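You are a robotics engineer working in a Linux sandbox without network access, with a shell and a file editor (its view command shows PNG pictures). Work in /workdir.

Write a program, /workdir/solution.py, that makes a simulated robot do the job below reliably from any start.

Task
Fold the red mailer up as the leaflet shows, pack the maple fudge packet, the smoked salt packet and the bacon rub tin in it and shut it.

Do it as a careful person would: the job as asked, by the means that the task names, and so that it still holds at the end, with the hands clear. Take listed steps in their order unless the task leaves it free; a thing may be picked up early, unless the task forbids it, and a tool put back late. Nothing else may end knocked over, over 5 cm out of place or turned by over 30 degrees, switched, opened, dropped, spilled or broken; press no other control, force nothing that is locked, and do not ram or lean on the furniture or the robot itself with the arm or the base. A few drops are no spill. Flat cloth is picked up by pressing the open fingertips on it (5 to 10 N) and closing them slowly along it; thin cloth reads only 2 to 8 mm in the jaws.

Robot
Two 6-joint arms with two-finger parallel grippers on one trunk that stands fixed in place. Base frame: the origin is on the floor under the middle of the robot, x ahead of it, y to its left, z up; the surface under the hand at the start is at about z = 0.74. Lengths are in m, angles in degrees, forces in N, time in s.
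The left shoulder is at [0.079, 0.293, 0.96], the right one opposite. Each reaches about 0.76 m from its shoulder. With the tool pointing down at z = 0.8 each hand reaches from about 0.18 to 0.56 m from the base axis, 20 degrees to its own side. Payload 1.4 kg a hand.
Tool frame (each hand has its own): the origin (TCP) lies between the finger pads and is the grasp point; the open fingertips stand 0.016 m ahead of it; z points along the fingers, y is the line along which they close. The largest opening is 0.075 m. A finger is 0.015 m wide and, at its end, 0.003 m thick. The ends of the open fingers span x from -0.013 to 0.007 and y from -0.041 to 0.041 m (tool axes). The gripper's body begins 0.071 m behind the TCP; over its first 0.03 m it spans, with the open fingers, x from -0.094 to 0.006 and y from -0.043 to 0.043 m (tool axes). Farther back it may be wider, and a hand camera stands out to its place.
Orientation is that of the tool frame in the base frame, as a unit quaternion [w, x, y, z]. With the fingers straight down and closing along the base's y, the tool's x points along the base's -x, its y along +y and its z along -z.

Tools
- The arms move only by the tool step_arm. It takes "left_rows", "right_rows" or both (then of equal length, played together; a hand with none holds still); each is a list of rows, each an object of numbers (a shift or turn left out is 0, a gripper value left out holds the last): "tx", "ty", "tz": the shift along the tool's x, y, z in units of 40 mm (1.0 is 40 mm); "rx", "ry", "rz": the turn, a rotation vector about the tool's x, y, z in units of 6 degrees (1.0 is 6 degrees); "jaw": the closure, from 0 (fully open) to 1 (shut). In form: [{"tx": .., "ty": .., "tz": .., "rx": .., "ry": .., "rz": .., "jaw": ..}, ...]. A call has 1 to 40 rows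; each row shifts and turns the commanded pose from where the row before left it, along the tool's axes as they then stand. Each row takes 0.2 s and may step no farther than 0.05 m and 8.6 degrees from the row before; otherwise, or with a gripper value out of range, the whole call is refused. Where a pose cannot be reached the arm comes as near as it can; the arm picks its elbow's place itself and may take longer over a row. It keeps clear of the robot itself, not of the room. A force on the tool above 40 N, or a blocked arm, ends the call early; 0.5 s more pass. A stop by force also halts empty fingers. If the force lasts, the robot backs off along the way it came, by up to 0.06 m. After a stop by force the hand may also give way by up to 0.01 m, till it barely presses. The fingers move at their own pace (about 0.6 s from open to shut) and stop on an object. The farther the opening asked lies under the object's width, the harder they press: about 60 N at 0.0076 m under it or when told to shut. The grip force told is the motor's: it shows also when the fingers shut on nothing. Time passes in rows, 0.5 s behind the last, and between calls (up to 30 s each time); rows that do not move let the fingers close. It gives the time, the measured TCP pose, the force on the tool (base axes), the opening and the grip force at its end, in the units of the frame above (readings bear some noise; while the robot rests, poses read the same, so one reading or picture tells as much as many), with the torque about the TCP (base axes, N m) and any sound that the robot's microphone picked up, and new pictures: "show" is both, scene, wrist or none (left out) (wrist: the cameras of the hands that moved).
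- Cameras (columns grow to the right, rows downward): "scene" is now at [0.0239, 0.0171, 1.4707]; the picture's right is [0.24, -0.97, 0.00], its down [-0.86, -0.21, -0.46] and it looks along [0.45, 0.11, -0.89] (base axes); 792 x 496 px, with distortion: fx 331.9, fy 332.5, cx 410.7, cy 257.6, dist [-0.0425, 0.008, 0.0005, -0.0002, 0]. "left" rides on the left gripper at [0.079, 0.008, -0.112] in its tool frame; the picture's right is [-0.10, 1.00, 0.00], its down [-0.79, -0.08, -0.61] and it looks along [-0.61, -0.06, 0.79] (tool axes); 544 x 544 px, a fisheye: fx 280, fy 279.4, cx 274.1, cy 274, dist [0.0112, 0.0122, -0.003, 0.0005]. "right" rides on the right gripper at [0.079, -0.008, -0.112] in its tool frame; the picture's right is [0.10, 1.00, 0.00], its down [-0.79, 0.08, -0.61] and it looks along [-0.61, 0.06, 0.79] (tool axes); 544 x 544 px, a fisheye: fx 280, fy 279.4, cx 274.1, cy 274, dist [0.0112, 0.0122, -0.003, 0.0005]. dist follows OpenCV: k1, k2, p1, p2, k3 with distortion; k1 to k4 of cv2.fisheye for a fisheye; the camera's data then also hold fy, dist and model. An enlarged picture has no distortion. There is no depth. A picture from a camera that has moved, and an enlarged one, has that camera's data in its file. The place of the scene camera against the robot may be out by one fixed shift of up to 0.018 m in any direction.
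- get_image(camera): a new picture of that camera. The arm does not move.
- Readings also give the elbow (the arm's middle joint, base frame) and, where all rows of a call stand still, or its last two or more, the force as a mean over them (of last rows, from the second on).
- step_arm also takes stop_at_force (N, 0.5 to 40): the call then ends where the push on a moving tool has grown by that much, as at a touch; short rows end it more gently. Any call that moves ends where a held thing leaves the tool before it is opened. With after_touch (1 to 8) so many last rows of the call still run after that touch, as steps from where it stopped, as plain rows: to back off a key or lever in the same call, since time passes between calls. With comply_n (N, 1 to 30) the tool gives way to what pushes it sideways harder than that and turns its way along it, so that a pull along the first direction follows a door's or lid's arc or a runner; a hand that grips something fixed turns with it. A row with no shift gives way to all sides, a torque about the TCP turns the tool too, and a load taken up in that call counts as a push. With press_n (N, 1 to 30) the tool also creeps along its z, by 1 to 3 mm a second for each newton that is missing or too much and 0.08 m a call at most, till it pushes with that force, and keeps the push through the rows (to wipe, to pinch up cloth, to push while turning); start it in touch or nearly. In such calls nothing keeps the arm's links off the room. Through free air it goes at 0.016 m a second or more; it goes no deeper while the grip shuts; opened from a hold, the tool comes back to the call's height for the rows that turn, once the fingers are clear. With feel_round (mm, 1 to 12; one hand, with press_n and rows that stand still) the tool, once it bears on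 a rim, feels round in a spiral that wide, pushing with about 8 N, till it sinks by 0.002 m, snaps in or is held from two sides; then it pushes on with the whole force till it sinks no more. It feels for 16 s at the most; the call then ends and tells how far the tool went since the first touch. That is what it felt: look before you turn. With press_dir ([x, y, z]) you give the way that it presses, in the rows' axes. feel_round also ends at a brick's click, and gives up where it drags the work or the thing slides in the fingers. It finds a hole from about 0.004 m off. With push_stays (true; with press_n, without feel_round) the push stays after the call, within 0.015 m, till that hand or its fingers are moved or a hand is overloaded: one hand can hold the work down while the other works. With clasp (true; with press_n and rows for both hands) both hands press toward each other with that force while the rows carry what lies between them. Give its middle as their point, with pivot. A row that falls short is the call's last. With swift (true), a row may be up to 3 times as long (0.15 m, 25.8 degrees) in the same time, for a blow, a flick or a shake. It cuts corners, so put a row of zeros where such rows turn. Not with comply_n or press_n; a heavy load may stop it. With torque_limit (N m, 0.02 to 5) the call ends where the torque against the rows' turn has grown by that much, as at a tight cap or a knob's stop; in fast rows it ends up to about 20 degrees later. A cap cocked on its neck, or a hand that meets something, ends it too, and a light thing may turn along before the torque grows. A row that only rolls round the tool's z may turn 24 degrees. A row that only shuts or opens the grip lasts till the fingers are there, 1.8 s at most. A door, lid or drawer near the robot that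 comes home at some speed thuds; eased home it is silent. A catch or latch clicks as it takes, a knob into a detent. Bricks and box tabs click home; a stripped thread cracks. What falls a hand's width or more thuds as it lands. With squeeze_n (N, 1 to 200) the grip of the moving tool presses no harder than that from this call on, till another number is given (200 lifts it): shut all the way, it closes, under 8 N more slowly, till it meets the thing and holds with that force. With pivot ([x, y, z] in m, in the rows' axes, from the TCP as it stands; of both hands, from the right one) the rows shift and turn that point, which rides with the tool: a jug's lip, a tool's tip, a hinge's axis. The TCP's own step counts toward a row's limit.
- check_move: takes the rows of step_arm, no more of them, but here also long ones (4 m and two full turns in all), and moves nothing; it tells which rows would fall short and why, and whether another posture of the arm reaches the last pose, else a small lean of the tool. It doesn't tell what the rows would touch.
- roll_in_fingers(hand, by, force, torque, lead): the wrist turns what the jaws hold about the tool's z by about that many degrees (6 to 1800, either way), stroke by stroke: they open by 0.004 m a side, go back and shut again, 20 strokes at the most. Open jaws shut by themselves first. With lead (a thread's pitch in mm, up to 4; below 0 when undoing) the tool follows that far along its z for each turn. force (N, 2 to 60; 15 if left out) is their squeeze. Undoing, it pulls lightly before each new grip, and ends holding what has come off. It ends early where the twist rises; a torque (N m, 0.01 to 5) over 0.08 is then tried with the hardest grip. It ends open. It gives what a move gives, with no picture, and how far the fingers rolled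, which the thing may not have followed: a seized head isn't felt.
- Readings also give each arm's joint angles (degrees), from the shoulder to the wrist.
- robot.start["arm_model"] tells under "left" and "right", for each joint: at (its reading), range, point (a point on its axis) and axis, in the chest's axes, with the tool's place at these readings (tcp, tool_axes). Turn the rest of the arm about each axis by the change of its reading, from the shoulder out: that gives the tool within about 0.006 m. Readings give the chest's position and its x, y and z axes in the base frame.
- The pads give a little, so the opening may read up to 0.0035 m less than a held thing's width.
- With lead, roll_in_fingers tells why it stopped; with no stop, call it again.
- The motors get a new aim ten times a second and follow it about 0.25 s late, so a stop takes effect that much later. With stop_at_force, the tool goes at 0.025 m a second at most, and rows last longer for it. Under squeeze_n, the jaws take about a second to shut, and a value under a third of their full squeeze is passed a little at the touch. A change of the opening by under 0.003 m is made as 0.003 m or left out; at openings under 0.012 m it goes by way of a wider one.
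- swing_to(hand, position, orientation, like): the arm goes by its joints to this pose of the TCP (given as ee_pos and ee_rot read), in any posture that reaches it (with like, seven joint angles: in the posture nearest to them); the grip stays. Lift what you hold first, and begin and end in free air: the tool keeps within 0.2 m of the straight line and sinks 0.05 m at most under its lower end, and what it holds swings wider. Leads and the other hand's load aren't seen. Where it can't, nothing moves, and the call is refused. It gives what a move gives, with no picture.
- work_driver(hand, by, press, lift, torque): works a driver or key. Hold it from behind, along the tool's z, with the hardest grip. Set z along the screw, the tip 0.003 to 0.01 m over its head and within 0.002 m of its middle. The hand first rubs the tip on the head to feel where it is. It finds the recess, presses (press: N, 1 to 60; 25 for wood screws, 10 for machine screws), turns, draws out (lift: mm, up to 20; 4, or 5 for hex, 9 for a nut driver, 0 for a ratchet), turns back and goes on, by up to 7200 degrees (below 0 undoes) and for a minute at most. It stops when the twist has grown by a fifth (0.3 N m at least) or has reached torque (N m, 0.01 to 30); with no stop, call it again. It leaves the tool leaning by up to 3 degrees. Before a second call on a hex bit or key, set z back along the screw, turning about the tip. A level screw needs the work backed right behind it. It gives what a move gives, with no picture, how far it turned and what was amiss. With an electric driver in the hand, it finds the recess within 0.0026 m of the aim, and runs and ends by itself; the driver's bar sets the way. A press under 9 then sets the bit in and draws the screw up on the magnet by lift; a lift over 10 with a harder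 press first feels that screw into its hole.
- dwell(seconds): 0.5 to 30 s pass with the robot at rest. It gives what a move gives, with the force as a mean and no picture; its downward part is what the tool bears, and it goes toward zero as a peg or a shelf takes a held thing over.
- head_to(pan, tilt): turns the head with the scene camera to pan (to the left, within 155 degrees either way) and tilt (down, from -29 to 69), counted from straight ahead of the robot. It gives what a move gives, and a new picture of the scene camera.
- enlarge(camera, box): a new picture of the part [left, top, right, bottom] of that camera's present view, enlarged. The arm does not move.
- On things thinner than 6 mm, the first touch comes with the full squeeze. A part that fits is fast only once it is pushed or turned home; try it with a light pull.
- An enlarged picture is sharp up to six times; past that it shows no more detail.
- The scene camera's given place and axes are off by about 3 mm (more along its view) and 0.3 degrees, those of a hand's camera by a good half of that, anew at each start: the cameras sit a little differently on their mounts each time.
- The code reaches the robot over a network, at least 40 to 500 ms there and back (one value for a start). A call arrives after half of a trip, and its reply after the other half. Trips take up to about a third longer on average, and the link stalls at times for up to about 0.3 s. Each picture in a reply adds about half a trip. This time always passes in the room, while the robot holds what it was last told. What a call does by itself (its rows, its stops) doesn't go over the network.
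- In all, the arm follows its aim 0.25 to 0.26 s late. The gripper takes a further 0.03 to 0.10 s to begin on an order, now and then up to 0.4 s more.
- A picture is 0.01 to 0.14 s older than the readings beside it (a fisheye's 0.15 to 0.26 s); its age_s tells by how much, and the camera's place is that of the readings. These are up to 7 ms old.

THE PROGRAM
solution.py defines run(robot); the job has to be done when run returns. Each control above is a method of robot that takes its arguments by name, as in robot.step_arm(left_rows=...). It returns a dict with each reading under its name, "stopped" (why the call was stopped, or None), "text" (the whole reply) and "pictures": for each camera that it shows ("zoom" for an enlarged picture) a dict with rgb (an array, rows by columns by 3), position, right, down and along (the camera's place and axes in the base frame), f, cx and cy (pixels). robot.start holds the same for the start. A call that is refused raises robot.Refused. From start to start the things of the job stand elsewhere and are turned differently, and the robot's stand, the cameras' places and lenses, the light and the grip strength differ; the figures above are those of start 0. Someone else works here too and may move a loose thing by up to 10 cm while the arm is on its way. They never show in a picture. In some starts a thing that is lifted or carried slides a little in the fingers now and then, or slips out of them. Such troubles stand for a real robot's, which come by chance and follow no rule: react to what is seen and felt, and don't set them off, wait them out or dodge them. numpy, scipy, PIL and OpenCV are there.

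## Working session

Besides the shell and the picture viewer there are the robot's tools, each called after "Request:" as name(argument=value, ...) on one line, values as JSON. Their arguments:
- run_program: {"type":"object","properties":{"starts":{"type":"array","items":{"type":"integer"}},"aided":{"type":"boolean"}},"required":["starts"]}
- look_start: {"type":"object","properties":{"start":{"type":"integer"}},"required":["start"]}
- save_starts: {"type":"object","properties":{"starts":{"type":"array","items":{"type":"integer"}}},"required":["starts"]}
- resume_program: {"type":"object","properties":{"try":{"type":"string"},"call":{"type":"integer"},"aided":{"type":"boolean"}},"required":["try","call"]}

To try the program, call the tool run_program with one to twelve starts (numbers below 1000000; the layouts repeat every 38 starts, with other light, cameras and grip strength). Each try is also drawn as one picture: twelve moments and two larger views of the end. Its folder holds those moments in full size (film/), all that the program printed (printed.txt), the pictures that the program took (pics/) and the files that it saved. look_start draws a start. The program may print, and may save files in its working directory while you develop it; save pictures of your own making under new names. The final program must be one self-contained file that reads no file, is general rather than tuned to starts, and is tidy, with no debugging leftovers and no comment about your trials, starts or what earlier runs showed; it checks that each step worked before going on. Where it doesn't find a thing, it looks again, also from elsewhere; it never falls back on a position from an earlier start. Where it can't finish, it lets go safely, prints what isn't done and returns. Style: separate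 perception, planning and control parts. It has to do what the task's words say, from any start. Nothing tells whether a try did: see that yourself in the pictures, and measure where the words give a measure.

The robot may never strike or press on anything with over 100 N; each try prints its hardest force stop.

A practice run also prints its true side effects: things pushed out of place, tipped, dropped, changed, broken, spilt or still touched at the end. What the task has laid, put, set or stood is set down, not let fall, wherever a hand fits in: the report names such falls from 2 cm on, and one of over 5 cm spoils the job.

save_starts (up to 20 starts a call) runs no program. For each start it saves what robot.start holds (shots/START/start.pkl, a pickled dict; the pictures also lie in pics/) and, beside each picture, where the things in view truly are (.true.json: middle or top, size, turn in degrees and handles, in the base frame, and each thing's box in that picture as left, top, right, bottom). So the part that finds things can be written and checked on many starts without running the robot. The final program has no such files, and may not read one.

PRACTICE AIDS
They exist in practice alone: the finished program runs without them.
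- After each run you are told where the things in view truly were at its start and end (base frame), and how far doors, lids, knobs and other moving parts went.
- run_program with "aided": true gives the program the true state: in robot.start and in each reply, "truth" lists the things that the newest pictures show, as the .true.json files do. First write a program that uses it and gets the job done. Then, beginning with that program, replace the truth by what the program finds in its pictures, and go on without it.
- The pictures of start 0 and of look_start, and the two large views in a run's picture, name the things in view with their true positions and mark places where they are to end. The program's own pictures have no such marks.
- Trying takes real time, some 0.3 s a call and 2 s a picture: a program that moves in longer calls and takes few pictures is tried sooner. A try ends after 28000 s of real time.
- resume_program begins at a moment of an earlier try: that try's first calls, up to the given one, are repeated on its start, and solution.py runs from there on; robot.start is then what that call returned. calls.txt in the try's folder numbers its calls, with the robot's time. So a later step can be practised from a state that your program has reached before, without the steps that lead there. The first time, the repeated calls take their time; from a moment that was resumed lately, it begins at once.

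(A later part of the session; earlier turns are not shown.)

```bash
cd /workdir/dev; sed -n 1,330p src/60_job.py
```

```text
# ==========================================================================================
# The job
# ==========================================================================================

class Job:
    """The steps of the job. Each is checked in a picture, and tried again till it has worked."""

    MAIN_GRIP = FrontGrip(RIGHT, 32, 32, RIGHT)
    HOLDING_GRIPS = {side: FrontGrip(side, side * 50, 32, side) for side in (LEFT, RIGHT)}

    def __init__(self, robot):
        self.robot, self.body = robot, Body(robot)
        self.sight = Sight(robot, self.body.arms)
        self.hands, self.tracker = Hands(self.body, self.sight), self.sight.tracker

    def angle(self, crease):
        return self.tracker.angles[crease]

    def measured(self, crease, *others):
        self.sight.measure(crease, *others)
        return self.angle(crease)

    def achieve(self, aim, done, act, tries=4):
        """Act till `done` tells that the aim is reached."""
        for attempt in range(tries + 1):
            try:
                if done():
                    return
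                if attempt < tries:
                    self.say(aim)  #dev
                    act()
            except Setback as setback:
                print(f"While trying to {aim}: {setback}")
                self.hands.back_off()
        raise Failure(f"could not {aim}")

    # ---------------------------------------------------------------- looking round

    def survey(self):
        for side in (LEFT, RIGHT):
            self.body.travel(SIDE_NAME[side], [Hands.resting_way(side)])
        for pan in (0, 25, -25):
            self.robot.head_to(pan=pan, tilt=62)
            if self.sight.find_mailer(anywhere=True):
                return self.sight.map_table()
        raise Failure("the mailer was not found")

    def find_items(self, items):
        """Look for the items from the head, and for any that is missing from the hands."""
        hands, sight = self.hands, self.sight
        hands.stand_by(*(side for side in (LEFT, RIGHT) if side != hands.holder))
        picture = sight.picture("scene")
        missing = [item for item in items if not sight.find_item(item, picture)]
        for (x, y), side in itertools.product(((330, 380), (440, 200)), (LEFT, RIGHT)):
            if missing:
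                hands.let_go()
                hands.travel(side, Way(Pose((x, -side * y, 220), turn(Z, -90) @ stance(side, 0, 15, -90)), width=OPEN), WORLD)
                picture = sight.picture(SIDE_NAME[side])
                missing = [item for item in missing if not sight.find_item(item, picture)]
                hands.stand_by(side)
        if missing:
            raise Setback(f"the {missing[0].name} was not found")

    # ---------------------------------------------------------------- moving things about

    def move_aside(self, item, zone):
        """Put an item down outside the zone, where it is easy to take."""
        hands, here = self.hands, self.sight.items[item]
        hands.let_go()
        plan = parking(hands.room(item), self.sight, item, zone)
        if plan is None:
            shift = vec(430, np.sign(here.p[1]) * 330, 0) - here.p
            return hands.drag(here.p + Item.HEIGHT * Z, shift * min(1.0, 90 / norm(shift)))
        grasp, place = plan
        self.say(f"park {item.name} {here.p} {here.yaw:.0f} -> {place.p} {place.yaw:.0f}")  #dev
        hands.pick_up(item, grasp)
        hands.set_down(item, grasp, place, 40, 24)

    def clear(self, zone):
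        """Take the items out of a zone."""
        distances = BENCH.distances(BENCH.mask(zone))

        def in_the_way():
            places = self.sight.items
            return [item for item in ITEMS if distances[BENCH.cells(places[item](item.outline))].min() < 14]

        def is_clear():
            self.find_items(ITEMS)
            return not in_the_way()

        self.achieve("clear the table", is_clear, lambda: self.move_aside(in_the_way()[0], zone), 9)

    def flat_place(self):
        return working_place(self.sight.table, -112, FLAT_ZONE)

    def box_place(self):
        return working_place(self.sight.table, -90, BOX_ZONE)

    def make_room(self, goal):
        """Clear the items off the mailer's way to a place."""
        zone = swept(self.tracker, route(self.sight.table, self.tracker.place, goal)) + list(map(self.box_place(), BOX_ZONE))
        self.clear(zone + list(map(self.flat_place(), FLAT_ZONE)) if self.angle("back wall") < 60 else zone)

    def shift_mailer(self, goal, last_grip):
        """Slide the mailer by its front wall to a place. It ends held with the last grip."""
        hands = self.hands
        for _ in range(6):
            self.make_room(goal)
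            grip, places = farthest_carry(self.body.arms, route(self.sight.table, self.tracker.place, goal), last_grip)
            hands.pinch(grip)
            if norm(self.tracker.place.p - places[0].p) < 30:
                ways = [slack(grip.pinch(90), 6 * Z).seen_from(place) for place in places]
                self.tracker.expect_place(places[len(places) // 2], 40, 15)
                hands.move(grip.side, ways + [grip.pinch(90).seen_from(places[-1])], WORLD, step=16, swing=4, rest=2)
                self.tracker.expect_place(places[-1], 6, 3)
                self.say(f"carried {grip.side} {grip.x} {len(places)} to {places[-1].p} {places[-1].yaw:.0f}")  #dev
                if grip is last_grip and norm(places[-1].twist_to(goal)) < 1e-3:
                    return self.sight.measure()
            hands.let_go()
            self.sight.measure("front wall")
        raise Setback("the mailer could not be brought to its place")

    # ---------------------------------------------------------------- front and back wall

    def raise_front_wall(self):
        """Work the flat front wall up with one hand, in bites that each take a deeper hold of it."""
        hands, roll, down, forward = self.hands, 28, 21, 7
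        self.make_room(self.flat_place())
        grip, ease = biting_grip(self.body.arms, self.tracker.place)
        self.say(f"bite grip {grip.side} {grip.x} ease {ease:.0f}")  #dev
        if ease < 5:
            middle = self.tracker.place(BLANK_MIDDLE.p + CARD * Z)
            return hands.drag(middle, 55 * unit(self.flat_place()(BLANK_MIDDLE.p + CARD * Z) - middle))
        side = grip.side
        hands.come_to(side, slack(grip.bite(0), 90 * Z, OPEN))
        for _ in range(6):
            hands.move(side, [slack(grip.bite(0), (25 + self.angle("front wall") / 2) * Z, OPEN)], rest=2)
            self.sight.look(SIDE_NAME[side])
            first = self.angle("front wall")
            self.say(f"bite {first:.1f}")  #dev
            if first > 45:
                break
            span = 66 * cos(first)
            hands.move(side, [slack(grip.bite(0), 6 * Z), grip.bite(0), grip.bite(0, OPEN, down, 0, -2),
                              grip.bite(0, OPEN, down, forward / 2, -2)], step=8, rest=2)
            hands.move(side, [grip.bite(0, span + 2, down, forward, -1, span - 8)], rest=4, squeeze_n=18)
            hands.move(side, [grip.bite(angle, span, down, forward * (1 - angle / 40), min(5.5, 2 * angle))
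                              for angle in (1, 2, 3.5, 6, 9, 13, 18, 23, roll)])
            climb = grip.climb(first, roll, 14) if first > 5 else []
            if climb:
                hands.move(side, climb, rest=2, squeeze_n=200)
            self.body.wait(3)
            hands.move(side, [slack(way, width=min(way.width + 30, OPEN)) for way in climb[::-2]]
                       + [grip.bite(angle, width=OPEN) for angle in (24, 12, 2)], step=20, rest=0, squeeze_n=200)
            self.tracker.expect_angle("front wall", float(np.interp(first, [0, 10, 21], [10, 25, 62])), 9)
        hands.withdraw(side, 50 * Z)
        hands.stand_by(side)

    def crease_front_wall(self):
        """Bend the front wall well past upright, so that it stays up."""
        grip = self.MAIN_GRIP
        self.hands.move(RIGHT, [grip.pinch(angle, 6) for angle in steps(90, 146, 8)], rest=2)
        self.note("overbent")  #dev
        self.body.wait(8)
        self.hands.move(RIGHT, [grip.pinch(angle, 3) for angle in (130, 115, 100, 90)], swing=7, rest=2)
        self.sight.measure()

    def start_back_wall(self):
        """Tip the bottom up by the front wall, while the other hand holds the back wall down."""
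        hands, grip = self.hands, self.MAIN_GRIP
        self.shift_mailer(self.flat_place(), grip)
        self.crease_front_wall()
        hands.press(LEFT, (-66, 74), stance(LEFT, 30, 0, 0), 19)

        def tipped(angle, lift):
            way = grip.pinch(90 - angle / 6, -lift)
            return way.seen_from(Pose.hinged(PANELS["back wall"].hinge, -X, angle))

        hands.move(RIGHT, [tipped(angle, 3) for angle in steps(0, 34, 6)], rest=2)
        self.note("tipped")  #dev
        self.body.wait(6)
        hands.move(RIGHT, [tipped(angle, 0) for angle in (24, 12)], rest=0)
        hands.withdraw(LEFT, 50 * Z, 60 * Z - 50 * X)
        self.tracker.expect_angle("back wall", 9, 5)
        self.tracker.tipped = True
        hands.let_go()
        hands.stand_by(LEFT)

    def lift_back_wall(self):
        """Wedge a finger under the lid's wing and lift it, while the other hand holds the bottom."""
        hands, last = self.hands, 86
        hands.press(LEFT, (-45, -4), stance(LEFT, 15, 15, 0), 18)
        self.sight.measure()

        def way(angle):
            R = stance(RIGHT, *between({13: (54, 0, -90), 30: (58, -5, -90), 60: (58, -20, -90)}, angle))
            return push("right lid wing", {"back wall": angle}, (118, 186), R, crease="back wall")

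        floor = standing_on(vec(118, 188, 1), way(0).pose.R)
        hands.come_to(RIGHT, Way(floor.shifted(50 * X + 50 * Z), width=0))
        hands.move(RIGHT, [Way(floor.shifted(45 * X + 10 * Z)), Way(floor.shifted(35 * X + 2 * Z)), Way(floor, -2 * X)]
                   + [way(angle) for angle in steps(16, last, 7)], step=9, rest=2)
        self.note("lifted")  #dev
        self.body.wait(6)
        hands.move(RIGHT, [slack(way(angle)) for angle in steps(last, 42, 15)], step=16, rest=0)
        hands.withdraw(RIGHT, 50 * X, 80 * Z + 20 * X)
        hands.withdraw(LEFT, 80 * Z, 40 * Z - 80 * X)
        self.tracker.expect_angle("back wall", 42, 8)
        self.tracker.expect_angle("right lid wing", 10, 6)
        hands.stand_by(RIGHT, LEFT)

    def crease_back_wall(self):
        """Push the lid over till the back wall is well past upright, while the other hand holds a side."""
        hands, last = self.hands, 156
        hands.press(LEFT, (-200, 10), stance(LEFT, 20, 15, -70), 22)

        def way(angle):
            x, y, *lean = between({70: (64, 250, 55, 0), 86: (45, 245, 45, -10), 100: (25, 206, 35, -15),
                                   118: (25, 172, 25, -15), 130: (25, 135, 20, -12), 140: (25, 108, 20, -10)}, angle)
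            name = "tuck flap" if y > 229 else "lid" if y > 119 else "back wall"
            return push(name, {"back wall": angle}, (x, y), stance(RIGHT, *lean, -90), crease="back wall")

        first = self.angle("back wall")
        begin = slack(way(first), -14 * unit(way(first).force), 0)
        hands.travel(RIGHT, slack(begin, 50 * X + 10 * Z))
        hands.move(RIGHT, [begin] + [way(angle) for angle in steps(first, last, 4)], step=12, rest=2)
        self.note("pushed")  #dev
        self.body.wait(8)
        hands.move(RIGHT, [slack(way(angle)) for angle in steps(last, 78, 12)], step=18, rest=0)
        hands.withdraw(RIGHT, 50 * Z + 30 * X)
        hands.withdraw(LEFT, 90 * Z)
        for name, angle in (("back wall", 86), ("front wall", 75), ("lid", 5), ("left back ear", -12), ("right back ear", -12)):
            self.tracker.expect_angle(name, angle, 7)
        hands.stand_by(RIGHT, LEFT)

    def fold_front_wall(self):
        self.achieve("raise the front wall", lambda: self.measured("front wall") > 42, self.raise_front_wall, 6)

    def fold_back_wall(self):
        def act():
            angle = self.angle("back wall")
            step = self.start_back_wall if angle < 5 else self.lift_back_wall if angle < 30 else self.crease_back_wall
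            step()

        self.achieve("raise the back wall", lambda: self.measured("back wall", "front wall") > 74, act, 8)

    # ---------------------------------------------------------------- ears and sides

    def hold_for(self, side):
        """Have the mailer at its place, with the other hand holding it while this side is worked on."""
        grip, goal = self.HOLDING_GRIPS[-side], self.box_place()
        if self.hands.grip != grip:
            self.hands.let_go()
            self.sight.measure("front wall")
            twist = self.tracker.place.twist_to(goal)
            if norm(twist[:3]) > 22 or np.degrees(norm(twist[3:])) > 6:
                self.shift_mailer(goal, grip)
            else:
                self.make_room(goal)
        self.hands.pinch(grip, 10)

    def swing_ear(self, side, wall):
        hands, name = self.hands, part(side, f"{wall} ear")
        self.hold_for(side)
        flat = wall == "back" and self.angle(name) < 40
        stances, last = EAR_STANCES["back, flat" if flat else wall], 102 if flat else 156

        def way(angle):
            return ear_way(side, wall, stances, self.tracker.angles, angle)

        def clear_of_ear(angle):
            return slack(way(angle), -12 * unit(way(angle).force), 0)

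        aside, first = side * 45 * X if wall == "back" else side * 15 * X + 50 * Z, self.angle(name)
        hands.come_to(side, slack(clear_of_ear(first), aside + 30 * Z))
        hands.move(side, [slack(clear_of_ear(first), aside), clear_of_ear(first)]
                   + [way(angle) for angle in steps(first, last, 10)], step=10, rest=2)
        self.body.wait(3)
        rest = 0.58 * last
        hands.move(side, [slack(way(angle)) for angle in steps(last, rest - 15, 20)], step=16, rest=0)
        hands.withdraw(side, side * 45 * X + 10 * Z, side * 15 * X + 50 * Z)
        self.tracker.expect_angle(name, rest, 8)
        self.tracker.expect_angle("back wall", self.angle("back wall"), 5)

    def fold_ears(self, side):
        for wall in ("back", "front"):
            name = part(side, f"{wall} ear")
            self.achieve(f"turn the {name} in", lambda: self.measured(name) > 80, lambda: self.swing_ear(side, wall), 5)
        self.hands.stand_by(side)

    def straighten_lid(self, side):
        """Pinch the lid with its wing, right the back wall and lean the lid back."""
        hands = self.hands
        self.hold_for(side)
        stages = {0: (self.angle("back wall"), self.angle("lid")), 1: (97, LID_BACK)}

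        def angles(share):
            return dict(zip(("back wall", "lid"), between(stages, share)))

        hands.come_to(side, lid_pinch(side, "lid", angles(0), 60, 110))
        hands.move(side, [lid_pinch(side, "lid", angles(0))], step=16)
        hands.nudge(side, lid_pinch(side, "lid", angles(0), 0), rest=3)
        if hands.arm(side).width < 1:
            raise Setback("the lid is not between the fingers")
        self.note("lid pinched")  #dev
        hands.move(side, [straightening_way(side, angles(share), share) for share in steps(0, 1, 0.2)], rest=2)
        self.note("lid bent")  #dev
        self.body.wait(3)
        hands.move(side, [straightening_way(side, angles(0.8), 0.4), lid_pinch(side, "lid", angles(0.55)),
                          lid_pinch(side, "lid", angles(0.55), 50)], rest=1)
        hands.move(side, [lid_pinch(side, "lid", angles(0.55), back=110)], step=20, rest=0)
        for name, angle in (("back wall", 88), ("lid", -7), (part(side, "lid wing"), 3)):
            self.tracker.expect_angle(name, angle, 4)
        hands.stand_by(side)

    def lid_clears(self, side):
        """Whether the back wall is upright, and the lid's wing out of the way of this side's walls."""
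        wing = part(side, "lid wing")
        self.sight.measure("back wall", "lid", wing)
        corners = fold(self.tracker.angles)[wing](PANELS[wing].outline)
        return self.angle("back wall") > 84 and corners[np.abs(corners[:, 0]) > 120, 1].min() > 56

    def side_angles(self, side):
        """The angle of a side's outer wall, and how far its inner wall is rolled against that."""
        return self.angle(part(side, "outer wall")), self.angle(part(side, "wall top")) + self.angle(part(side, "inner wall"))

    def expect_side(self, side, outer, roll, spread):
        for name, angle in (("outer wall", outer), ("wall top", roll / 2), ("inner wall", roll / 2)):
            self.tracker.expect_angle(part(side, name), angle, spread)
```

```bash
cd /workdir/dev; sed -n 331,530p src/60_job.py
```

```text
    def raise_outer_wall(self, side):
        """Tip the mailer so that a finger gets under the side's far end, and lift that upright."""
        hands, grip = self.hands, self.HOLDING_GRIPS[-side]
        floor = Way(standing_on(vec(side * 216, -8, 1.5), outer_wall_way(side, 0).pose.R), width=0)
        hands.come_to(side, slack(floor, side * 45 * X + 45 * Z))
        hands.move(-side, [grip.pinch(86).seen_from(Pose.hinged(-side * 230 * X, -side * Y, 5))], rest=2)
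        hands.move(side, [slack(floor, side * 42 * X + 10 * Z), slack(floor, side * 28 * X), floor], step=9)
        hands.move(-side, [grip.pinch(86), grip.pinch(86, 15)], step=8)
        self.note("wedged")  #dev
        hands.move(side, [outer_wall_way(side, angle) for angle in steps(14, 90, 8)], rest=2)
        self.note("outer up")  #dev

    def roll_side(self, side):
        """Raise a side, from flat or from where it has sprung back to, roll it over the ears and squeeze it."""
        hands, (outer, roll) = self.hands, self.side_angles(side)
        self.hold_for(side)
        if roll < 40:
            self.raise_outer_wall(side)
            roll = 0
        else:
            first = roll_way(side, outer, min(roll, 130))
            hands.come_to(side, slack(first, 70 * Z + side * 20 * X))
            hands.move(side, [slack(first, -12 * unit(first.force))]
                       + [roll_way(side, angle, min(roll, 100)) for angle in steps(outer, 90, 8)], step=9)
        self.expect_side(side, 50, 100, 20)
        hands.move(side, [roll_way(side, 90, angle) for angle in steps(min(roll, 100), 100, 10)], step=9)
        self.note("half rolled")  #dev
        for angle in (115, 130, 145, 160, 175):
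            hands.nudge(side, roll_way(side, 90, angle))
        self.note("rolled")  #dev
        hands.nudge(side, squeezing_way(side, 0), rest=8, squeeze_n=40)
        self.note(f"pinched {hands.arm(side).width:.1f}")  #dev
        if not 6.5 < hands.arm(side).width < 12:
            raise Setback("the wall is not rolled round the ears")
        if STROKE:  #dev
            hands.nudge(side, squeezing_way(side, 0), rest=3, squeeze_n=9)  #dev
            hands.nudge(side, squeezing_way(side, 0, 14), rest=2)  #dev
            hands.nudge(side, squeezing_way(side, 0), rest=0)  #dev
        hands.move(side, [squeezing_way(side, 18), squeezing_way(side, 44)], rest=2, squeeze_n=200)
        hands.withdraw(side, 85 * Z - 35 * Y)
        self.expect_side(side, 90, 180, 6)
        for wall in ("front", "back"):
            self.tracker.expect_angle(part(side, f"{wall} ear"), 90, 2)

    def seat_tabs(self, side, heard):
        """Press on the top of a rolled wall till the count of clicks is reached."""
        hands = self.hands
        hands.let_go()
        hands.come_to(side, slack(seating_way(side, 0, 0), 45 * Z))
        for y in (0, -24, 24):
            touch = seating_way(side, y, 0)
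            hands.move(side, [slack(touch, 10 * Z), touch, seating_way(side, y, 22)], step=10, rest=3)
            self.note(f"pressed {y} {self.body.clicks - heard}")  #dev
            hands.move(side, [touch, slack(touch, 12 * Z)], rest=0)
            if self.body.clicks >= heard:
                break
        hands.withdraw(side, 40 * Z)

    def fold_side(self, side):
        hands, heard = self.hands, self.body.clicks + 2
        self.achieve("straighten the lid", lambda: self.lid_clears(side), lambda: self.straighten_lid(side), 3)

        def act():
            self.sight.measure(part(side, "outer wall"), part(side, "inner wall"))
            outer, roll = self.side_angles(side)
            if outer > 80 and roll > 160:
                self.seat_tabs(side, heard)
            else:
                self.roll_side(side)
            hands.stand_by(side)

        self.achieve(f"fold the {SIDE_NAME[side]} side", lambda: self.body.clicks >= heard, act, 6)
        self.expect_side(side, 90, 180, 2)
        hands.let_go()

    # ---------------------------------------------------------------- packing

    def lies_in_mailer(self, item):
        """Whether an item lies inside, clear of where the lid's wings and the tuck flap come down."""
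        x, y, _ = self.tracker.place.inverse()(self.sight.items[item](item.outline)).T
        return np.abs(x).max() < 90 and y.min() > -53 and y.max() < 66

    def put_in(self, item):
        hands, box = self.hands, self.tracker.place
        here, room, spot = self.sight.items[item], hands.room(item), SLOTS[item]
        eases = {grasp: min(room.grasp_ease(grasp, here), hands.arm(grasp.side).ease(
            [grasp.way().seen_from(box @ packing_place(item, grasp, spot))])) for grasp in packing_grasps(item)}
        grasp = max(eases, key=eases.get)
        if eases[grasp] < 3:
            return self.move_aside(item, [box(rectangle(-170, 170, -130, 130))])
        hands.pick_up(item, grasp)
        place = packing_place(item, grasp, spot)
        hands.travel(grasp.side, slack(grasp.way().seen_from(place), 84 * Z), held=item)
        self.sight.look(SIDE_NAME[grasp.side])
        hands.set_down(item, grasp, self.tracker.place @ place, 84, 8)

    def pack(self):
        def is_in(item):
            self.sight.measure()
            if not (item in self.sight.items and self.lies_in_mailer(item)
                    and self.sight.check_item(item, self.sight.mailer_picture())):
                self.find_items([item])
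            self.item_note(item)  #dev
            return self.lies_in_mailer(item)

        for item in SLOTS:
            self.achieve(f"pack the {item.name}", lambda: is_in(item), lambda: self.put_in(item), 7)

    # ---------------------------------------------------------------- the lid

    def swing_wing(self, side):
        hands, name, last = self.hands, part(side, "lid wing"), 160
        hands.hold_down(-side)

        def way(angle):
            return wing_way(side, self.tracker.angles, angle)

        def clear_of_wing(angle):
            return slack(way(angle), -14 * unit(way(angle).force), 0)

        first = self.angle(name)
        hands.come_to(side, slack(clear_of_wing(first), side * 45 * X))
        hands.move(side, [clear_of_wing(first)] + [way(angle) for angle in steps(first, last, 10)], step=10, rest=2)
        self.note(f"{name} pushed from {first:.0f}")  #dev
        self.body.wait(4)
        rest = 0.6 * last
        hands.move(side, [slack(way(angle)) for angle in steps(last, rest - 15, 20)], step=16, rest=0)
        hands.withdraw(side, side * 45 * X + 20 * Z)
        self.tracker.expect_angle(name, rest, 8)
        self.tracker.expect_angle("lid", self.angle("lid"), 4)
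        hands.stand_by(side)

    def bend_tuck(self, side):
        hands, last = self.hands, 78
        hands.hold_down(-side)
        first = self.angle("lid"), self.angle("tuck flap")
        stages = {0: first, 1: (max(first[0], 16), last), 2: (max(first[0], 6), 0.52 * last)}

        def way(at, width=None, back=0.0, bend=0.0):
            lid, tuck = between(stages, at)
            return lid_pinch(side, "tuck flap", {**self.tracker.angles, "lid": lid, "tuck flap": tuck}, width, back, bend)

        hands.come_to(side, way(0, 50, 70))
        hands.move(side, [way(0, 50, 35), way(0)], rest=2)
        hands.nudge(side, way(0, 0), rest=3)
        if hands.arm(side).width < 1:
            raise Setback("the tuck flap is not between the fingers")
        hands.move(side, [way(at, bend=1) for at in steps(0, 1, 0.1)], rest=2)
        self.note("tuck bent")  #dev
        self.body.wait(5)
        hands.move(side, [way(at) for at in steps(1, 2, 0.34)] + [way(2, 40)], rest=1)
        hands.move(side, [way(2, back=60)], step=16, rest=0)
        self.tracker.expect_angle("lid", stages[2][0], 6)
        self.tracker.expect_angle("tuck flap", stages[2][1], 8)
        hands.stand_by(side)

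    def shut_lid(self, side):
        hands = self.hands
        hands.hold_down(-side)
        lid, rest = self.angle("lid"), self.angle("tuck flap")

        def way(lid, tuck):
            return closing_way(side, self.tracker.angles, lid, tuck, rest)

        behind = vec(0, cos(lid + rest), sin(lid + rest))
        hands.come_to(side, slack(way(lid, rest), 15 * behind + 12 * Z + side * 110 * X))
        hands.move(side, [slack(way(lid, rest), 12 * behind), way(lid, rest)], step=10, rest=0)
        stages = [(12, 54), (22, 75), (35, 96), (48, 116), (58, 118), (67, 114)]
        stages = dict(enumerate([(lid, rest)] + [stage for stage in stages if stage[0] > min(lid, 40) and stage[1] > rest]))
        for k in range(len(stages) - 1):
            hands.move(side, [way(*between(stages, at)) for at in np.linspace(k, k + 1, 5)[1:]], step=8, rest=2)
            self.note(f"closing {stages[k + 1]}")  #dev
        hands.nudge(side, lid_way(side, self.tracker.angles, 68), step=5, rest=2)
        hands.move(side, [lid_way(side, self.tracker.angles, angle, 1.5) for angle in steps(68, 90, 5)]
                   + [lid_way(side, self.tracker.angles, 90, 2.5)], step=8, rest=2)
        self.body.wait(8)
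        for name in ("lid", "tuck flap"):
            self.tracker.expect_angle(name, 90, 3)
        hands.withdraw(side, 60 * Z)
        hands.stand_by(side)
        hands.let_go()

    def fold_flaps(self):
        for side in (LEFT, RIGHT):
            name = part(side, "lid wing")
            self.achieve(f"turn the {name} in", lambda: self.measured(name) > 88, lambda: self.swing_wing(side))

        def is_bent():
            self.sight.measure("lid", "tuck flap")
            return self.angle("tuck flap") > 28

        self.achieve("bend the tuck flap", is_bent, lambda: self.bend_tuck(RIGHT))

    def shut(self):
        self.achieve("shut the lid", lambda: self.measured("lid", "tuck flap") > 84, lambda: self.shut_lid(RIGHT), 3)
```

```bash
cd /workdir/dev; cat src/35_sight.py
```

```text
class Grid:
    """Square cells on a level plane; the rows run along x and the columns along y."""

    def __init__(self, origin, shape, cell, height=0.0):
        self.origin, self.shape, self.cell, self.height = np.asarray(origin, float), shape, cell, height
        rows, columns = np.indices(shape)
        self.points = np.dstack([origin[0] + cell * rows, origin[1] + cell * columns, np.full(shape, height)])

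    def cells(self, points):
        """The rows and columns of the cells nearest to these points."""
        index = np.round((points[..., :2] - self.origin) / self.cell).astype(int)
        return tuple(np.moveaxis(np.clip(index, 0, np.array(self.shape) - 1), -1, 0))

    def mask(self, polygons):
        mask = np.zeros(self.shape, np.uint8)
        for polygon in polygons:
            corners = (polygon[:, :2] - self.origin) / self.cell
            cv2.fillPoly(mask, [np.round(corners[:, ::-1] * 16).astype(np.int32)], 1, shift=4)
        return mask

    def shadow(self, eye, points):
        """Where the eye sees these points on the plane."""
        return eye + (points - eye) * ((eye[2] - self.height) / (eye[2] - points[:, 2:]))

    def view(self, picture, image):
        return picture.sample(image, picture.project(self.points))

    def seen(self, picture, spheres):
        """Which cells the picture shows, clear of the arms."""
        hidden = hidden_by(spheres, picture.pose.p, self.points[::2, ::2].reshape(-1, 3))
        hidden = hidden.reshape(self.shape[0] // 2, -1).repeat(2, 0).repeat(2, 1)
        return picture.contains(picture.project(self.points)) & ~hidden

    def distances(self, mask):
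        """How far each cell lies from the mask."""
        return cv2.distanceTransform((mask == 0).astype(np.uint8), cv2.DIST_L2, 5).clip(0, 1000) * self.cell


BENCH = Grid((-100, -800), (290, 400), 4.0)


def disc(radius):
    return cv2.getStructuringElement(cv2.MORPH_ELLIPSE, (2 * radius + 1, 2 * radius + 1))


def convex(points):
    """The corners of the convex hull of these points, going by x and y."""
    return points[cv2.convexHull(points[:, :2].astype(np.float32), returnPoints=False)[:, 0]]


def mailer_mask(grid, eye, places):
    """The cells that the mailer's panels at these places hide from the eye."""
    outlines = [place(PANELS[name].outline) for name, place in places.items()]
    return cv2.morphologyEx(grid.mask([grid.shadow(eye, outline) for outline in outlines]), cv2.MORPH_CLOSE, disc(1))


def item_mask(grid, eye, item, place):
    """The cells that an item hides from the eye."""
    corners = place(np.vstack([item.outline, item.outline + Item.HEIGHT * Z]))
    return grid.mask([convex(grid.shadow(eye, corners))])


def match_mailer(picture, tracker, around, swings, radius):
    """Where the mailer's outline, turned by one of the swings, best fits the red in a picture."""
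    evidence = np.where(BENCH.view(picture, picture.redness) > RED, 1, -1) * BENCH.seen(picture, tracker.spheres())
    best = (-1.0, around)
    for swing in swings:
        place = Pose.flat(*around.p[:2], around.yaw + swing)
        inside = mailer_mask(BENCH, picture.pose.p, tracker.panel_places(place=place))
        fringe = cv2.dilate(inside, disc(5))
        left, top, width, height = cv2.boundingRect(fringe)
        template = (2.0 * inside - fringe)[top:top + height, left:left + width]
        scores = cv2.matchTemplate(evidence.astype(np.float32), template.astype(np.float32), cv2.TM_CCORR) / fringe.sum()
        rows, columns = np.indices(scores.shape)
        scores[np.hypot(rows - top, columns - left) * BENCH.cell > radius] = -1
        _, score, _, (column, row) = cv2.minMaxLoc(scores)
        if score > best[0]:
            best = (score, place.shifted(BENCH.cell * vec(row - top, column - left, 0)))
    return best[1]


def tints(colours):
    """The red and the blue of colours against their green, as logarithms."""
    logs = np.log(colours + 10)
    return logs[..., [0, 2]] - logs[..., [1]]


def contrast(image):
    return np.sqrt((np.array(np.gradient(image, axis=(0, 1))) ** 2).sum((0, 3)))


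def table_tint(colours):
    """The tint that this light and camera give to the grey of the table."""
    tint = tints(colours[colours.sum(-1) > 120])
    tint = tint[np.linalg.norm(tint, axis=-1) < 0.35]
    return np.median(tint, 0) if len(tint) else np.zeros(2)


def item_evidence(colours, grey, item):
    """From 0 to 1, how far each colour leans from grey toward the item's."""
    tint = tints(colours) - grey
    along = tint @ unit(item.tint)
    match = np.clip((along / (np.linalg.norm(tint, axis=-1) + 1e-6) - 0.8) / 0.1, 0, 1)
    return (match * np.clip((along - 0.05) / (0.3 * norm(item.tint)), 0, 1)).astype(np.float32)


def item_sightings(picture, spheres, item, region):
    """The points of a region that look most like the item, each with the table's tint."""
    colours, seen = BENCH.view(picture, picture.rgb), BENCH.seen(picture, spheres)
    grey, eye = table_tint(colours[seen & region]), picture.pose.p
    evidence = item_evidence(colours, grey, item) * seen
    ring = disc(17).astype(np.float32)
    ring[3:-3, 3:-3] -= disc(14)
    score = cv2.blur(evidence, (9, 9)) - 2 * cv2.filter2D(evidence, -1, ring / ring.sum())
    score = cv2.blur(score, (3, 3)) * region
    for _ in range(2):
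        _, best, _, (column, row) = cv2.minMaxLoc(score)
        if best > 0.1:
            point = BENCH.points[row, column]
            yield point + (eye - point) * vec(1, 1, 0) * Item.HEIGHT / 2 / eye[2], grey
        cv2.circle(score, (column, row), 15, 0, -1)


def fit_item(picture, spheres, item, near, grey=None, radius=24):
    """The item's place within a radius of a point, from its tint and the rim of its top, and how well that fits."""
    half = 52 + radius
    grid = Grid(near[:2] - half, (2 * half, 2 * half), 1.0, near[2] + Item.HEIGHT)
    colours, seen = grid.view(picture, picture.rgb), grid.seen(picture, spheres)
    if seen.mean() < 0.2:
        return Pose(near), 0.0
    evidence = (2 * item_evidence(colours, table_tint(colours[seen]) if grey is None else grey, item) - 0.6) * seen
    edges = np.tanh(contrast(cv2.GaussianBlur(np.log(colours + 20), (0, 0), 1.0)) / 0.15) * seen

    def best_of(yaws):
        fits = []
        for yaw in yaws:
            place, core = Pose(near, turn(Z, yaw)), np.s_[radius:-radius, radius:-radius]
            body, top = item_mask(grid, picture.pose.p, item, place), grid.mask([place(item.outline)])
            rim = cv2.morphologyEx(top, cv2.MORPH_GRADIENT, disc(1))
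            layers = (evidence, (2.0 * body - cv2.dilate(body, disc(4))) / body.sum()), (edges, rim / rim.sum())
            scores = sum(cv2.matchTemplate(image.astype(np.float32), template[core].astype(np.float32), cv2.TM_CCORR)
                         for image, template in layers)
            _, score, _, (column, row) = cv2.minMaxLoc(scores)
            fits.append((score, place.shifted(vec(row - radius, column - radius, 0))))
        return max(fits, key=lambda fit: fit[0])

    score, place = best_of([0] if item.round else range(0, 180, 8))
    if not item.round:
        score, place = best_of(place.yaw + np.arange(-6, 6.1, 1.5))
    return place, score


class Table:
    """Where the table top is, and what stands on it besides the things of the job."""

    ROBOT_EDGE = 195.0

    def __init__(self, picture, spheres, covered):
        """`covered` marks the cells that the mailer hides."""
        colours = BENCH.view(picture, picture.rgb)
        seen = BENCH.seen(picture, spheres) & (BENCH.points[..., 0] > self.ROBOT_EDGE)
        logs, covered = np.log(colours + 20), cv2.dilate(covered, disc(3))
        shore = (cv2.dilate(covered, disc(7)) > covered) & seen
        grey = np.linalg.norm(tints(colours) - table_tint(colours[shore]), axis=2) < 0.16
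        even = cv2.morphologyEx((seen & grey & (contrast(logs) < 0.09)).astype(np.uint8), cv2.MORPH_OPEN, disc(2))
        count, patches = cv2.connectedComponents(even, connectivity=4)
        brightness, bare = logs.mean(2), np.zeros(BENCH.shape, np.uint8)
        usual = np.median(brightness[shore & (even > 0)])
        for patch in (patches == label for label in range(1, count)):
            if (patch & shore).sum() > 30 and abs(np.median(brightness[patch & shore]) - usual) < 0.3:
                bare[patch] = 1
        self.top = BENCH.mask([convex(BENCH.points[bare > 0])])
        clear = cv2.morphologyEx(bare | covered, cv2.MORPH_CLOSE, disc(3))
        things = cv2.morphologyEx(self.top & ~clear & seen, cv2.MORPH_OPEN, disc(10))
        self.things = cv2.dilate(things, disc(5)) & self.top & ~clear
        self._from_things, self._from_edge = BENCH.distances(self.things), BENCH.distances(1 - self.top)

    def room(self, points):
        """How far these points lie from the things that stand on the table."""
        return self._from_things[BENCH.cells(points)]

    def support(self, points):
        """How far these points lie inside the table's edge."""
        return self._from_edge[BENCH.cells(points)]


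class Sight:
    """Takes the pictures and keeps the estimates of the mailer, the items and the table."""

    def __init__(self, robot, arms):
        self.robot, self.tracker = robot, Tracker(arms)
        self.overview, self.table, self.items = None, None, {}

    def picture(self, camera):
        picture = Picture(camera, self.robot.get_image(camera=camera)["pictures"][camera])
        self.tracker.place_camera(picture)
        if camera == "scene":
            self.overview = picture
        return picture

    def close_up(self, points, margin=10):
        """An enlarged picture of the scene around these points."""
        self.tracker.place_camera(self.overview)
        pixels, size = self.overview.project(points), self.overview.size
        low, high = pixels.min(0) - margin, pixels.max(0) + margin
        half = size / 2 * np.clip(((high - low) / size).max(), 1 / 6, 1)
        middle = np.clip((low + high) / 2, half, size - half)
        box = [int(v) for v in (*(middle - half), *(middle + half))]
        picture = Picture("scene", self.robot.enlarge(camera="scene", box=box)["pictures"]["zoom"])
        self.tracker.place_camera(picture)
        return picture

    def mailer_picture(self):
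        places = self.tracker.panel_places()
        return self.close_up(np.vstack([place(PANELS[name].outline) for name, place in places.items()]), 16)

    def find_mailer(self, creases=(), anywhere=False):
        """Search for the mailer, around its last place or on the whole table. Some creases may have moved."""
        picture, tracker = self.picture("scene"), self.tracker
        before = tracker.snapshot()
        place, span, radius = (Pose.flat(400, 0, 0), 180, 450) if anywhere else (tracker.place, 48, 140)
        for swings in (np.arange(-span, span + 1, 6), np.arange(-6, 7, 2), np.arange(-2, 3)):
            place = match_mailer(picture, tracker, place, swings, radius)
        tracker.expect_place(place, 10, 3)
        if tracker.fit(picture, tracker.steady(creases)) and tracker.measure(self.mailer_picture(), creases):
            return True
        tracker.restore(before)
        tracker.place_camera(picture)
        return False

    def look(self, hand):
        """Refine the estimate with a hand's camera; search anew if the mailer is not where it was."""
        self.tracker.loosen()
        picture = self.picture(hand)
        if not self.tracker.fit(picture) and self.find_mailer():
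            self.tracker.fit(picture)

    def measure(self, *creases):
        """Find the mailer's place anew, and the angles of these creases however far they are off."""
        self.tracker.loosen(4, 2)
        if not (self.tracker.measure(self.mailer_picture(), creases) or self.find_mailer(creases)
                or self.find_mailer(creases, anywhere=True)):
            raise Setback("the mailer is not to be seen")

    def map_table(self):
        tracker, picture = self.tracker, self.overview
        tracker.place_camera(picture)
        self.table = Table(picture, tracker.spheres(), mailer_mask(BENCH, picture.pose.p, tracker.panel_places()))

    def find_item(self, item, picture):
        """Search the table for an item, as far as a picture shows it."""
        spheres, region = self.tracker.spheres(), cv2.dilate(self.table.top, disc(3)) & ~self.table.things
        for near, grey in item_sightings(picture, spheres, item, region > 0):
            closer = self.close_up(near + 70 * np.array([X, -X, Y, -Y]), 0) if picture.camera == "scene" else picture
            place, score = fit_item(closer, spheres, item, near, grey)
            if score > 0.95:
                self.items[item] = place
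                return True
        self.items.pop(item, None)
        return False

    def check_item(self, item, picture, radius=24):
        """Refine an item's place with a picture, if that shows it where it was."""
        place, score = fit_item(picture, self.tracker.spheres(), item, self.items[item].p, None, radius)
        if score > 0.65:
            self.items[item] = place
        return score > 0.65
```

```bash
cd /workdir/runs; for s in 213; do echo "## $s"; grep -v 'journey' 053_start$s/log.txt | cut -c1-150; done; ls 053_start213 | head -100 | tr '\n' ' '
```

```text
## 213
=== survey call 5
[6 8s]   measured fw~1 | at[473. 149. 107.   0.]
[6 8s] raise the front wall
[10 8s] clear the table
[10 8s] park maple fudge packet [320. 314.   0.] 88 -> [428. 448.   0.] 155
[24 38s] clear the table
[24 38s] park bacon rub tin [ 472. -147.    0.] 0 -> [ 428. -344.    0.] 115
[38 69s] bite grip -1 70 ease 16
[42 76s] bite 1.1
[49 93s] bite 7.4
[57 115s] bite 12.6
[65 137s] bite 16.4
   fit 73 left 0.37 ld_front_wall>raise_front_wall
   fit 75 left 0.54 ld_front_wall>raise_front_wall
[75 159s] bite 66.3
[78 166s]   measured fw~9 | fw=7 at[461. 151. 108.   0.]
[78 166s] raise the front wall
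[82 166s] bite grip -1 70 ease 17
[86 175s] bite 8.3
[94 196s] bite 13.7
   fit 102 left 0.22 ld_front_wall>raise_front_wall
[104 218s] bite 10.9
   fit 112 left 0.15 ld_front_wall>raise_front_wall
[114 241s] bite 13.2
[122 265s] bite 25.8
   fit 130 left 0.46 ld_front_wall>raise_front_wall
[132 288s] bite 41.9
[141 314s]   measured fw~56 | fw=59 at[396. 122. 102.   0.]
=== front call 141
[142 314s]   measured fw~56 bw~0 | 
[142 314s] raise the back wall
[152 339s] carried -1 -70 18 to [400.   0.   0.] -112
[156 348s]   measured fw~67 | fw=66 at[ 399.    2. -113.    0.]
[165 361s] carried 1 32 2 to [400.   0.   0.] -112
[166 361s]   measured  | fw=88
[168 366s]   overbent: fw=144 lfe=-12 rfe=-12 rerr[-0.  0. 10.]
[171 378s]   measured lfe~0(TRUE -9) rfe~1(TRUE -9) | fw=91 lfe=-9 rfe=-9 at[ 393.    4. -112.    0.]
[176 389s]   tipped: fw=85 bw=32 low=4 at[ 402.    1. -112.   32.]
   MISS left 16 [514.  81. 116.] [ 20.  62.  35.  86.  60. -94.] _wall>start_back_wall>withdraw>move>move
   fit 184 scene 0.53 fold_back_wall>measured
[184 413s]   measured fw~58 bw~9 rfe~1(TRUE -9) tipped | bw=10 low=1 at[ 395.    4. -112.   10.]
[184 413s] raise the back wall
[188 423s]   measured fw~58(TRUE 86) rfe~1(TRUE -9) | at[ 394.    4. -112.    0.]
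[193 437s]   lifted: bw=76 l=6 rlw=22 rerr[ 3. -3. -6.]
[200 458s]   measured fw~67 bw~39 rfe~1(TRUE -9) | bw=39 l=1 rlw=10
[200 458s] raise the back wall
   fit 202 left 0.58 crease_back_wall>press>come_to
[207 485s]   pushed: bw=144 l=14 lbe=-15 rbe=-15 rlw=1 rerr[  5. -30.  23.]
[214 509s]   measured fw~69 bw~88 rfe~1(TRUE -9) | fw=69 bw=90 l=6 rlw=6
=== back call 214
[215 509s]   measured lbe~-17 rfe~0(TRUE -9) | 
[215 509s] turn the left back ear in
[216 509s]   measured fw~69 rfe~0(TRUE -9) | 
[225 527s] carried 1 50 4 to [400.  -0.   0.] -90
[226 527s]   measured  | fw=88 bw=86 at[396.   1. -91.   0.]
[234 546s]   measured lbe~55 | lbe=54
[234 546s] turn the left back ear in
[242 568s]   measured lbe~91 | bw=79 lbe=90
[243 568s]   measured lfe~-8 | 
[243 568s] turn the left front ear in
[251 589s]   measured lfe~96 | lfe=96
=== ears_l call 252
[253 594s]   measured rbe~-16 | 
[253 594s] turn the right back ear in
[257 602s]   measured fw~88 | 
[273 632s]   measured rbe~58 | rbe=56
[273 632s] turn the right back ear in
[281 654s]   measured rbe~91 | bw=76 rbe=90
[282 654s]   measured rfe~-8 | 
[282 654s] turn the right front ear in
[290 675s]   measured rfe~93 | rfe=94
=== ears_r call 291
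[292 679s]   measured bw~73 l~8 rlw~8 | 
[292 679s] straighten the lid
[298 694s]   lid pinched: rlw=3
[300 697s]   lid bent: bw=92 l=-9 at[388.   2. -92.   0.]
[305 710s]   measured bw~87 l~-4 rlw~3 | bw=86 l=-1 rlw=6
[305 710s] fold the right side
[306 710s]   measured row~-0 riw~0 | 
[313 726s]   wedged: row=6 rwt=3 at[386.   7. -92.   0.]
[315 731s]   outer up: row=88 riw=4 rerr[-6. -3.  5.]
[317 735s]   half rolled: rbe=93 row=84 rwt=90 riw=14 rerr[ 4. -8. -5.]
[323 740s]   rolled: rfe=89 rbe=89 row=89 rwt=98 riw=63 rerr[-13.  -1.   9.]
[325 743s]   pinched 8.7: rwt=71 riw=109
[331 757s] fold the right side
[332 757s]   measured row~90 riw~96(TRUE 102) | rwt=76 riw=102
   TEXT 338 heard: click, click
[339 774s]   pressed 0 0: rwt=90 riw=90 lerr[-0. -5.  4.]
=== side_r call 342
[343 782s]   measured bw~87 l~-1 llw~-1 | 
[343 782s] fold the left side
[344 782s]   measured low~0 liw~0 | 
[345 782s]   measured fw~89 | 
[360 811s]   wedged: low=4 lerr[-0. -6. -5.]
[362 817s]   outer up: low=89 lwt=5 liw=4 lerr[ 7. -4.  2.]
[364 820s]   half rolled: low=84 lwt=90 liw=18 lerr[-3. -7. -6.]
[370 827s]   rolled: lfe=89 low=89 lwt=81 liw=87 lerr[10.  2.  3.]
[372 829s]   pinched 8.7: lwt=72 liw=108 lerr[ 4. -2. -5.]
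[378 844s] fold the left side
[379 844s]   measured low~90 lwt~91(TRUE 76) liw~97(TRUE 104) | lwt=76 liw=104
   TEXT 385 heard: click, click
[387 862s]   pressed 0 0: bw=89 lwt=91 liw=89
=== side_l call 390
[393 869s]   maple fudge packet at [-447.   20.] -112
[393 869s] pack the maple fudge packet
[406 896s]   maple fudge packet at [-54.   1.] -90 TRUE [-53.   0.] -91 z12 tilt 0
[410 902s]   bacon rub tin at [347.  60.] 93
[410 902s] pack the bacon rub tin
[423 929s]   bacon rub tin at [47. -9.] 93 TRUE [ 48. -10.] 104 z12 tilt 0
[427 935s]   smoked salt packet at [-373.  136.] -102
[427 935s] pack the smoked salt packet
   check_item failed 440 smoked salt packet scene 0.6
   CHEAT
[440 962s]   smoked salt packet at [-4.  1.] -90 TRUE [-9. -2.] 89 z12 tilt 0
=== pack call 440
[441 962s]   measured llw~0 | 
[441 962s] turn the left lid wing in
[449 984s]   left lid wing pushed from 0: llw=15 rlw=-2 at[379.   7. -89.  12.] lerr[-11.  52.  61.] rerr[ 19.  -1. -10.]
[454 997s]   measured llw~10 | l=1 llw=12 at[382.   9. -91.   0.]
[454 997s] turn the left lid wing in
[459 1007s]   left lid wing pushed from 10: llw=22 at[379.   8. -88.  11.] lerr[-11.  52.  60.] rerr[ 19.  -0. -10.]
[464 1020s]   measured llw~14 | llw=14 at[378.  11. -88.   0.]
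[464 1020s] turn the left lid wing in
[469 1030s]   left lid wing pushed from 14: llw=36 at[378.   9. -87.  12.] lerr[-5. 50. 55.] rerr[ 19.   0. -10.]
[474 1042s]   measured llw~21 | llw=22 at[377.  11. -86.   0.]
[474 1042s] turn the left lid wing in
[479 1053s]   left lid wing pushed from 21: l=-5 llw=167 lerr[6. 8. 8.]
[484 1065s]   measured llw~100 | l=-2 llw=98
[485 1065s]   measured rlw~3 | 
[485 1065s] turn the right lid wing in
[495 1091s]   right lid wing pushed from 1: l=4 tf=-3 rlw=20 at[380.   9. -85.  13.] lerr[-19.  -2. -12.] rerr[ 9. 55. 67.]
   fit 500 scene 0.48 fold_flaps>measured
[502 1103s]   measured rlw~19 | rlw=16 at[361.  20. -91.   0.]
[502 1103s] turn the right lid wing in
[507 1116s]   right lid wing pushed from 19: l=10 llw=102 rlw=25 at[365.  56. -87.   3.] lerr[-48. -62. -61.] rerr[-1. 30. 31.]
   fit 512 scene 0.32 fold_flaps>measured
[514 1128s]   measured rlw~18 | l=2 llw=98 rlw=16 at[353.  49. -95.   0.]
[514 1128s] turn the right lid wing in
   TEXT 517 the left forearm leant on something, up to 9 N
[519 1140s]   right lid wing pushed from 18: llw=126 rlw=26 at[382.  63. -81.  10.] lerr[-54. -65. -63.] rerr[11. 44. 47.]
   TEXT 520 the left forearm leant on something, up to 7 N
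   TEXT 521 the left forearm leant on something, up to 6 N
[524 1153s]   measured rlw~15 | l=12 llw=98 rlw=16 at[350.  51. -98.   0.]
[524 1153s] turn the right lid wing in
[529 1164s]   right lid wing pushed from 15: l=30 llw=112 rlw=20 at[357.  53. -96.  10.] lerr[-53. -69. -65.] rerr[-7. 31. 46.]
[534 1176s]   measured rlw~15 | l=15 llw=98 rlw=16 at[ 338.   47. -106.    0.]
FAILURE could not turn the right lid wing in
[536 1176s]   end real 3065 cpu 100:  lerr[-34. -76. -63.]
c_back.pkl c_ears_l.pkl c_ears_r.pkl c_front.pkl c_pack.pkl c_side_l.pkl c_side_r.pkl c_survey.pkl calls.txt film film.png log.txt p004.pkl p005.pkl p006.pkl p007.pkl p008.pkl p009.pkl p010.pkl p012.pkl p021.pkl p022.pkl p023.pkl p024.pkl p026.pkl p035.pkl p036.pkl p037.pkl p038.pkl p040.pkl p042.pkl p049.pkl p057.pkl p065.pkl p073.pkl p074.pkl p075.pkl p078.pkl p079.pkl p080.pkl p081.pkl p082.pkl p084.pkl p086.pkl p094.pkl p102.pkl p103.pkl p104.pkl p112.pkl p113.pkl p114.pkl p122.pkl p130.pkl p131.pkl p132.pkl p141.pkl p142.pkl p143.pkl p144.pkl p145.pkl p146.pkl p148.pkl p156.pkl p157.pkl p158.pkl p159.pkl p160.pkl p162.pkl p166.pkl p168.pkl p171.pkl p173.pkl p176.pkl p184.pkl p186.pkl p188.pkl p190.pkl p193.pkl p200.pkl p202.pkl p207.pkl p214.pkl p215.pkl p216.pkl p217.pkl p218.pkl p219.pkl p220.pkl p222.pkl p226.pkl p229.pkl p234.pkl p237.pkl p242.pkl p243.pkl p246.pkl p251.pkl p253.pkl p257.pkl p258.pkl 
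```

```bash
cd /workdir/runs; for s in 199 286 277; do echo "## $s"; grep -v 'journey' 053_start$s/log.txt | sed -n '/=== ears_r/,$p' | cut -c1-130 | head -32; done
```

```text
## 199
=== ears_r call 190
[191 465s]   measured bw~75 l~6 rlw~6 | 
[191 465s] straighten the lid
   fit 194 right 0.56 ld_side>straighten_lid>come_to
[197 480s]   lid pinched: rlw=3
[199 483s]   lid bent: bw=92 l=-10 at[391.  -1. -94.   0.]
[204 497s]   measured bw~87 l~-5 rlw~3 | bw=85 l=-1 rlw=5
[204 497s] fold the right side
[205 497s]   measured row~-1 riw~-0 | 
[212 514s]   wedged: row=5 at[390.   5. -96.   0.]
[214 520s]   outer up: row=89 rwt=6 riw=5 rerr[-8.  0.  7.]
[216 524s]   half rolled: rbe=96 row=86 rwt=88 riw=14 rerr[ 1. -7. -5.]
[222 531s]   rolled: rfe=89 rbe=89 row=89 rwt=92 riw=71 rerr[-12.   2.   5.]
[224 534s]   pinched 8.6: rwt=70 riw=110
[230 548s] fold the right side
[231 548s]   measured row~90 riw~100(TRUE 109) | 
[238 567s]   pressed 0 -2: fw=89
[241 573s]   pressed -24 -2: 
[244 580s]   pressed 24 -2: 
[247 588s] fold the right side
[248 588s]   measured row~90 rwt~87(TRUE 70) riw~104 | 
[252 598s]   pressed 0 -2: 
[255 605s]   pressed -24 -2: 
[258 612s]   pressed 24 -2: 
[261 619s] fold the right side
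[262 619s]   measured row~90 rwt~85(TRUE 70) riw~100 | 
[266 630s]   pressed 0 -2:  lerr[-2.  1.  6.]
[269 637s]   pressed -24 -2: riw=107 lerr[-2.  1.  7.]
[272 644s]   pressed 24 -2:  lerr[-2.  1.  7.]
[275 651s] fold the right side
[276 651s]   measured row~90 rwt~85(TRUE 70) riw~100 | 
[280 663s]   pressed 0 -2:  lerr[-2.  1.  8.]
## 286
=== ears_r call 246
[247 661s]   measured bw~79 l~6 rlw~7 | 
[247 661s] straighten the lid
   fit 250 right 0.57 ld_side>straighten_lid>come_to
[253 678s]   lid pinched: l=3 rlw=-2
[255 682s]   lid bent: bw=92 l=-22 rlw=2 at[396.  -2. -96.   1.]
[260 697s]   measured bw~88 l~-8 rlw~6 | bw=89 l=-9 rlw=5
[260 697s] fold the right side
[261 697s]   measured row~-1 riw~-0 | 
   STOPPED 266 fold_side>roll_side>raise_outer_wall>move>move stopped in row 11 (right hand): the force on the tool passed its lim
While trying to fold the right side: stopped in row 11 (right hand): the force on the tool passed its limit at 40 N (the readings 
[270 726s] fold the right side
[271 726s]   measured row~-0 riw~0 | fw=85 at[394.   9. -96.   0.]
[272 726s]   measured fw~86 | 
[281 747s] carried -1 -50 2 to [400.  -0.   0.] -90
[282 747s]   measured  | fw=89 bw=86 at[403.   9. -89.   0.]
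[289 763s]   wedged: fw=86 row=4 at[401.  15. -89.   0.] rerr[ 6.  3. -1.]
[291 769s]   outer up: row=91 rwt=5 riw=4 rerr[-8. -2. -4.]
[293 774s]   half rolled: rbe=98 rwt=90 riw=18 rerr[  3. -10.  -7.]
[299 781s]   rolled: rfe=89 rbe=89 rwt=96 riw=65 rerr[-14.  -3.   4.]
[301 785s]   pinched 8.6: rwt=70 riw=110 rerr[-4. -6. -4.]
[307 801s] fold the right side
[308 801s]   measured row~90 rwt~90(TRUE 70) riw~88(TRUE 109) | 
[315 820s]   pressed 0 -2: 
[318 828s]   pressed -24 -2: at[395.  11. -91.   0.]
[321 836s]   pressed 24 -2: riw=107
[324 844s] fold the right side
[325 844s]   measured row~90 rwt~89(TRUE 70) riw~88 | 
[329 856s]   pressed 0 -2: 
[332 864s]   pressed -24 -2: 
[335 872s]   pressed 24 -2: 
[338 880s] fold the right side
## 277
=== ears_r call 266
[267 686s]   measured bw~76 l~6 rlw~8 | 
[267 686s] straighten the lid
[273 702s]   lid pinched: rlw=2
[275 705s]   lid bent: bw=92 l=-20
[280 723s]   measured bw~88 l~-9 rlw~7 | bw=87 l=-7 rlw=9
[280 723s] fold the right side
[281 723s]   measured row~-1 riw~-0 | 
   TEXT 286 the right forearm leant on something, up to 7 N
[288 740s]   wedged: row=5 at[403.   5. -92.   0.]
[290 746s]   outer up: row=90 rwt=5 riw=4 rerr[-7. -3.  2.]
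[292 750s]   half rolled: rbe=99 row=87 rwt=88 riw=15 rerr[-0. -8. -6.]
[298 757s]   rolled: rfe=89 rbe=89 rwt=97 riw=64 rerr[-12.  -2.   6.]
[300 760s]   pinched 8.7: row=90 rwt=70 riw=110
[306 774s] fold the right side
[307 774s]   measured row~90 riw~97(TRUE 109) | 
[314 793s]   pressed 0 -2: 
[317 800s]   pressed -24 -2: 
[320 807s]   pressed 24 -2: 
[323 814s] fold the right side
[324 814s]   measured row~90 rwt~90(TRUE 70) riw~97(TRUE 108) | 
[328 825s]   pressed 0 -2: 
[331 832s]   pressed -24 -2: riw=107
[334 839s]   pressed 24 -2: 
[337 847s] fold the right side
[338 847s]   measured row~90 rwt~90(TRUE 70) riw~97(TRUE 108) | 
[342 858s]   pressed 0 -2: 
[345 865s]   pressed -24 -2:  lerr[-2.  2.  5.]
[348 872s]   pressed 24 -2:  lerr[-2.  2.  6.]
[351 880s] fold the right side
[352 880s]   measured row~90 rwt~90(TRUE 70) riw~97(TRUE 107) | 
[356 890s]   pressed 0 -2:  lerr[-2.  2.  6.] rerr[  5. -10.  -7.]
```

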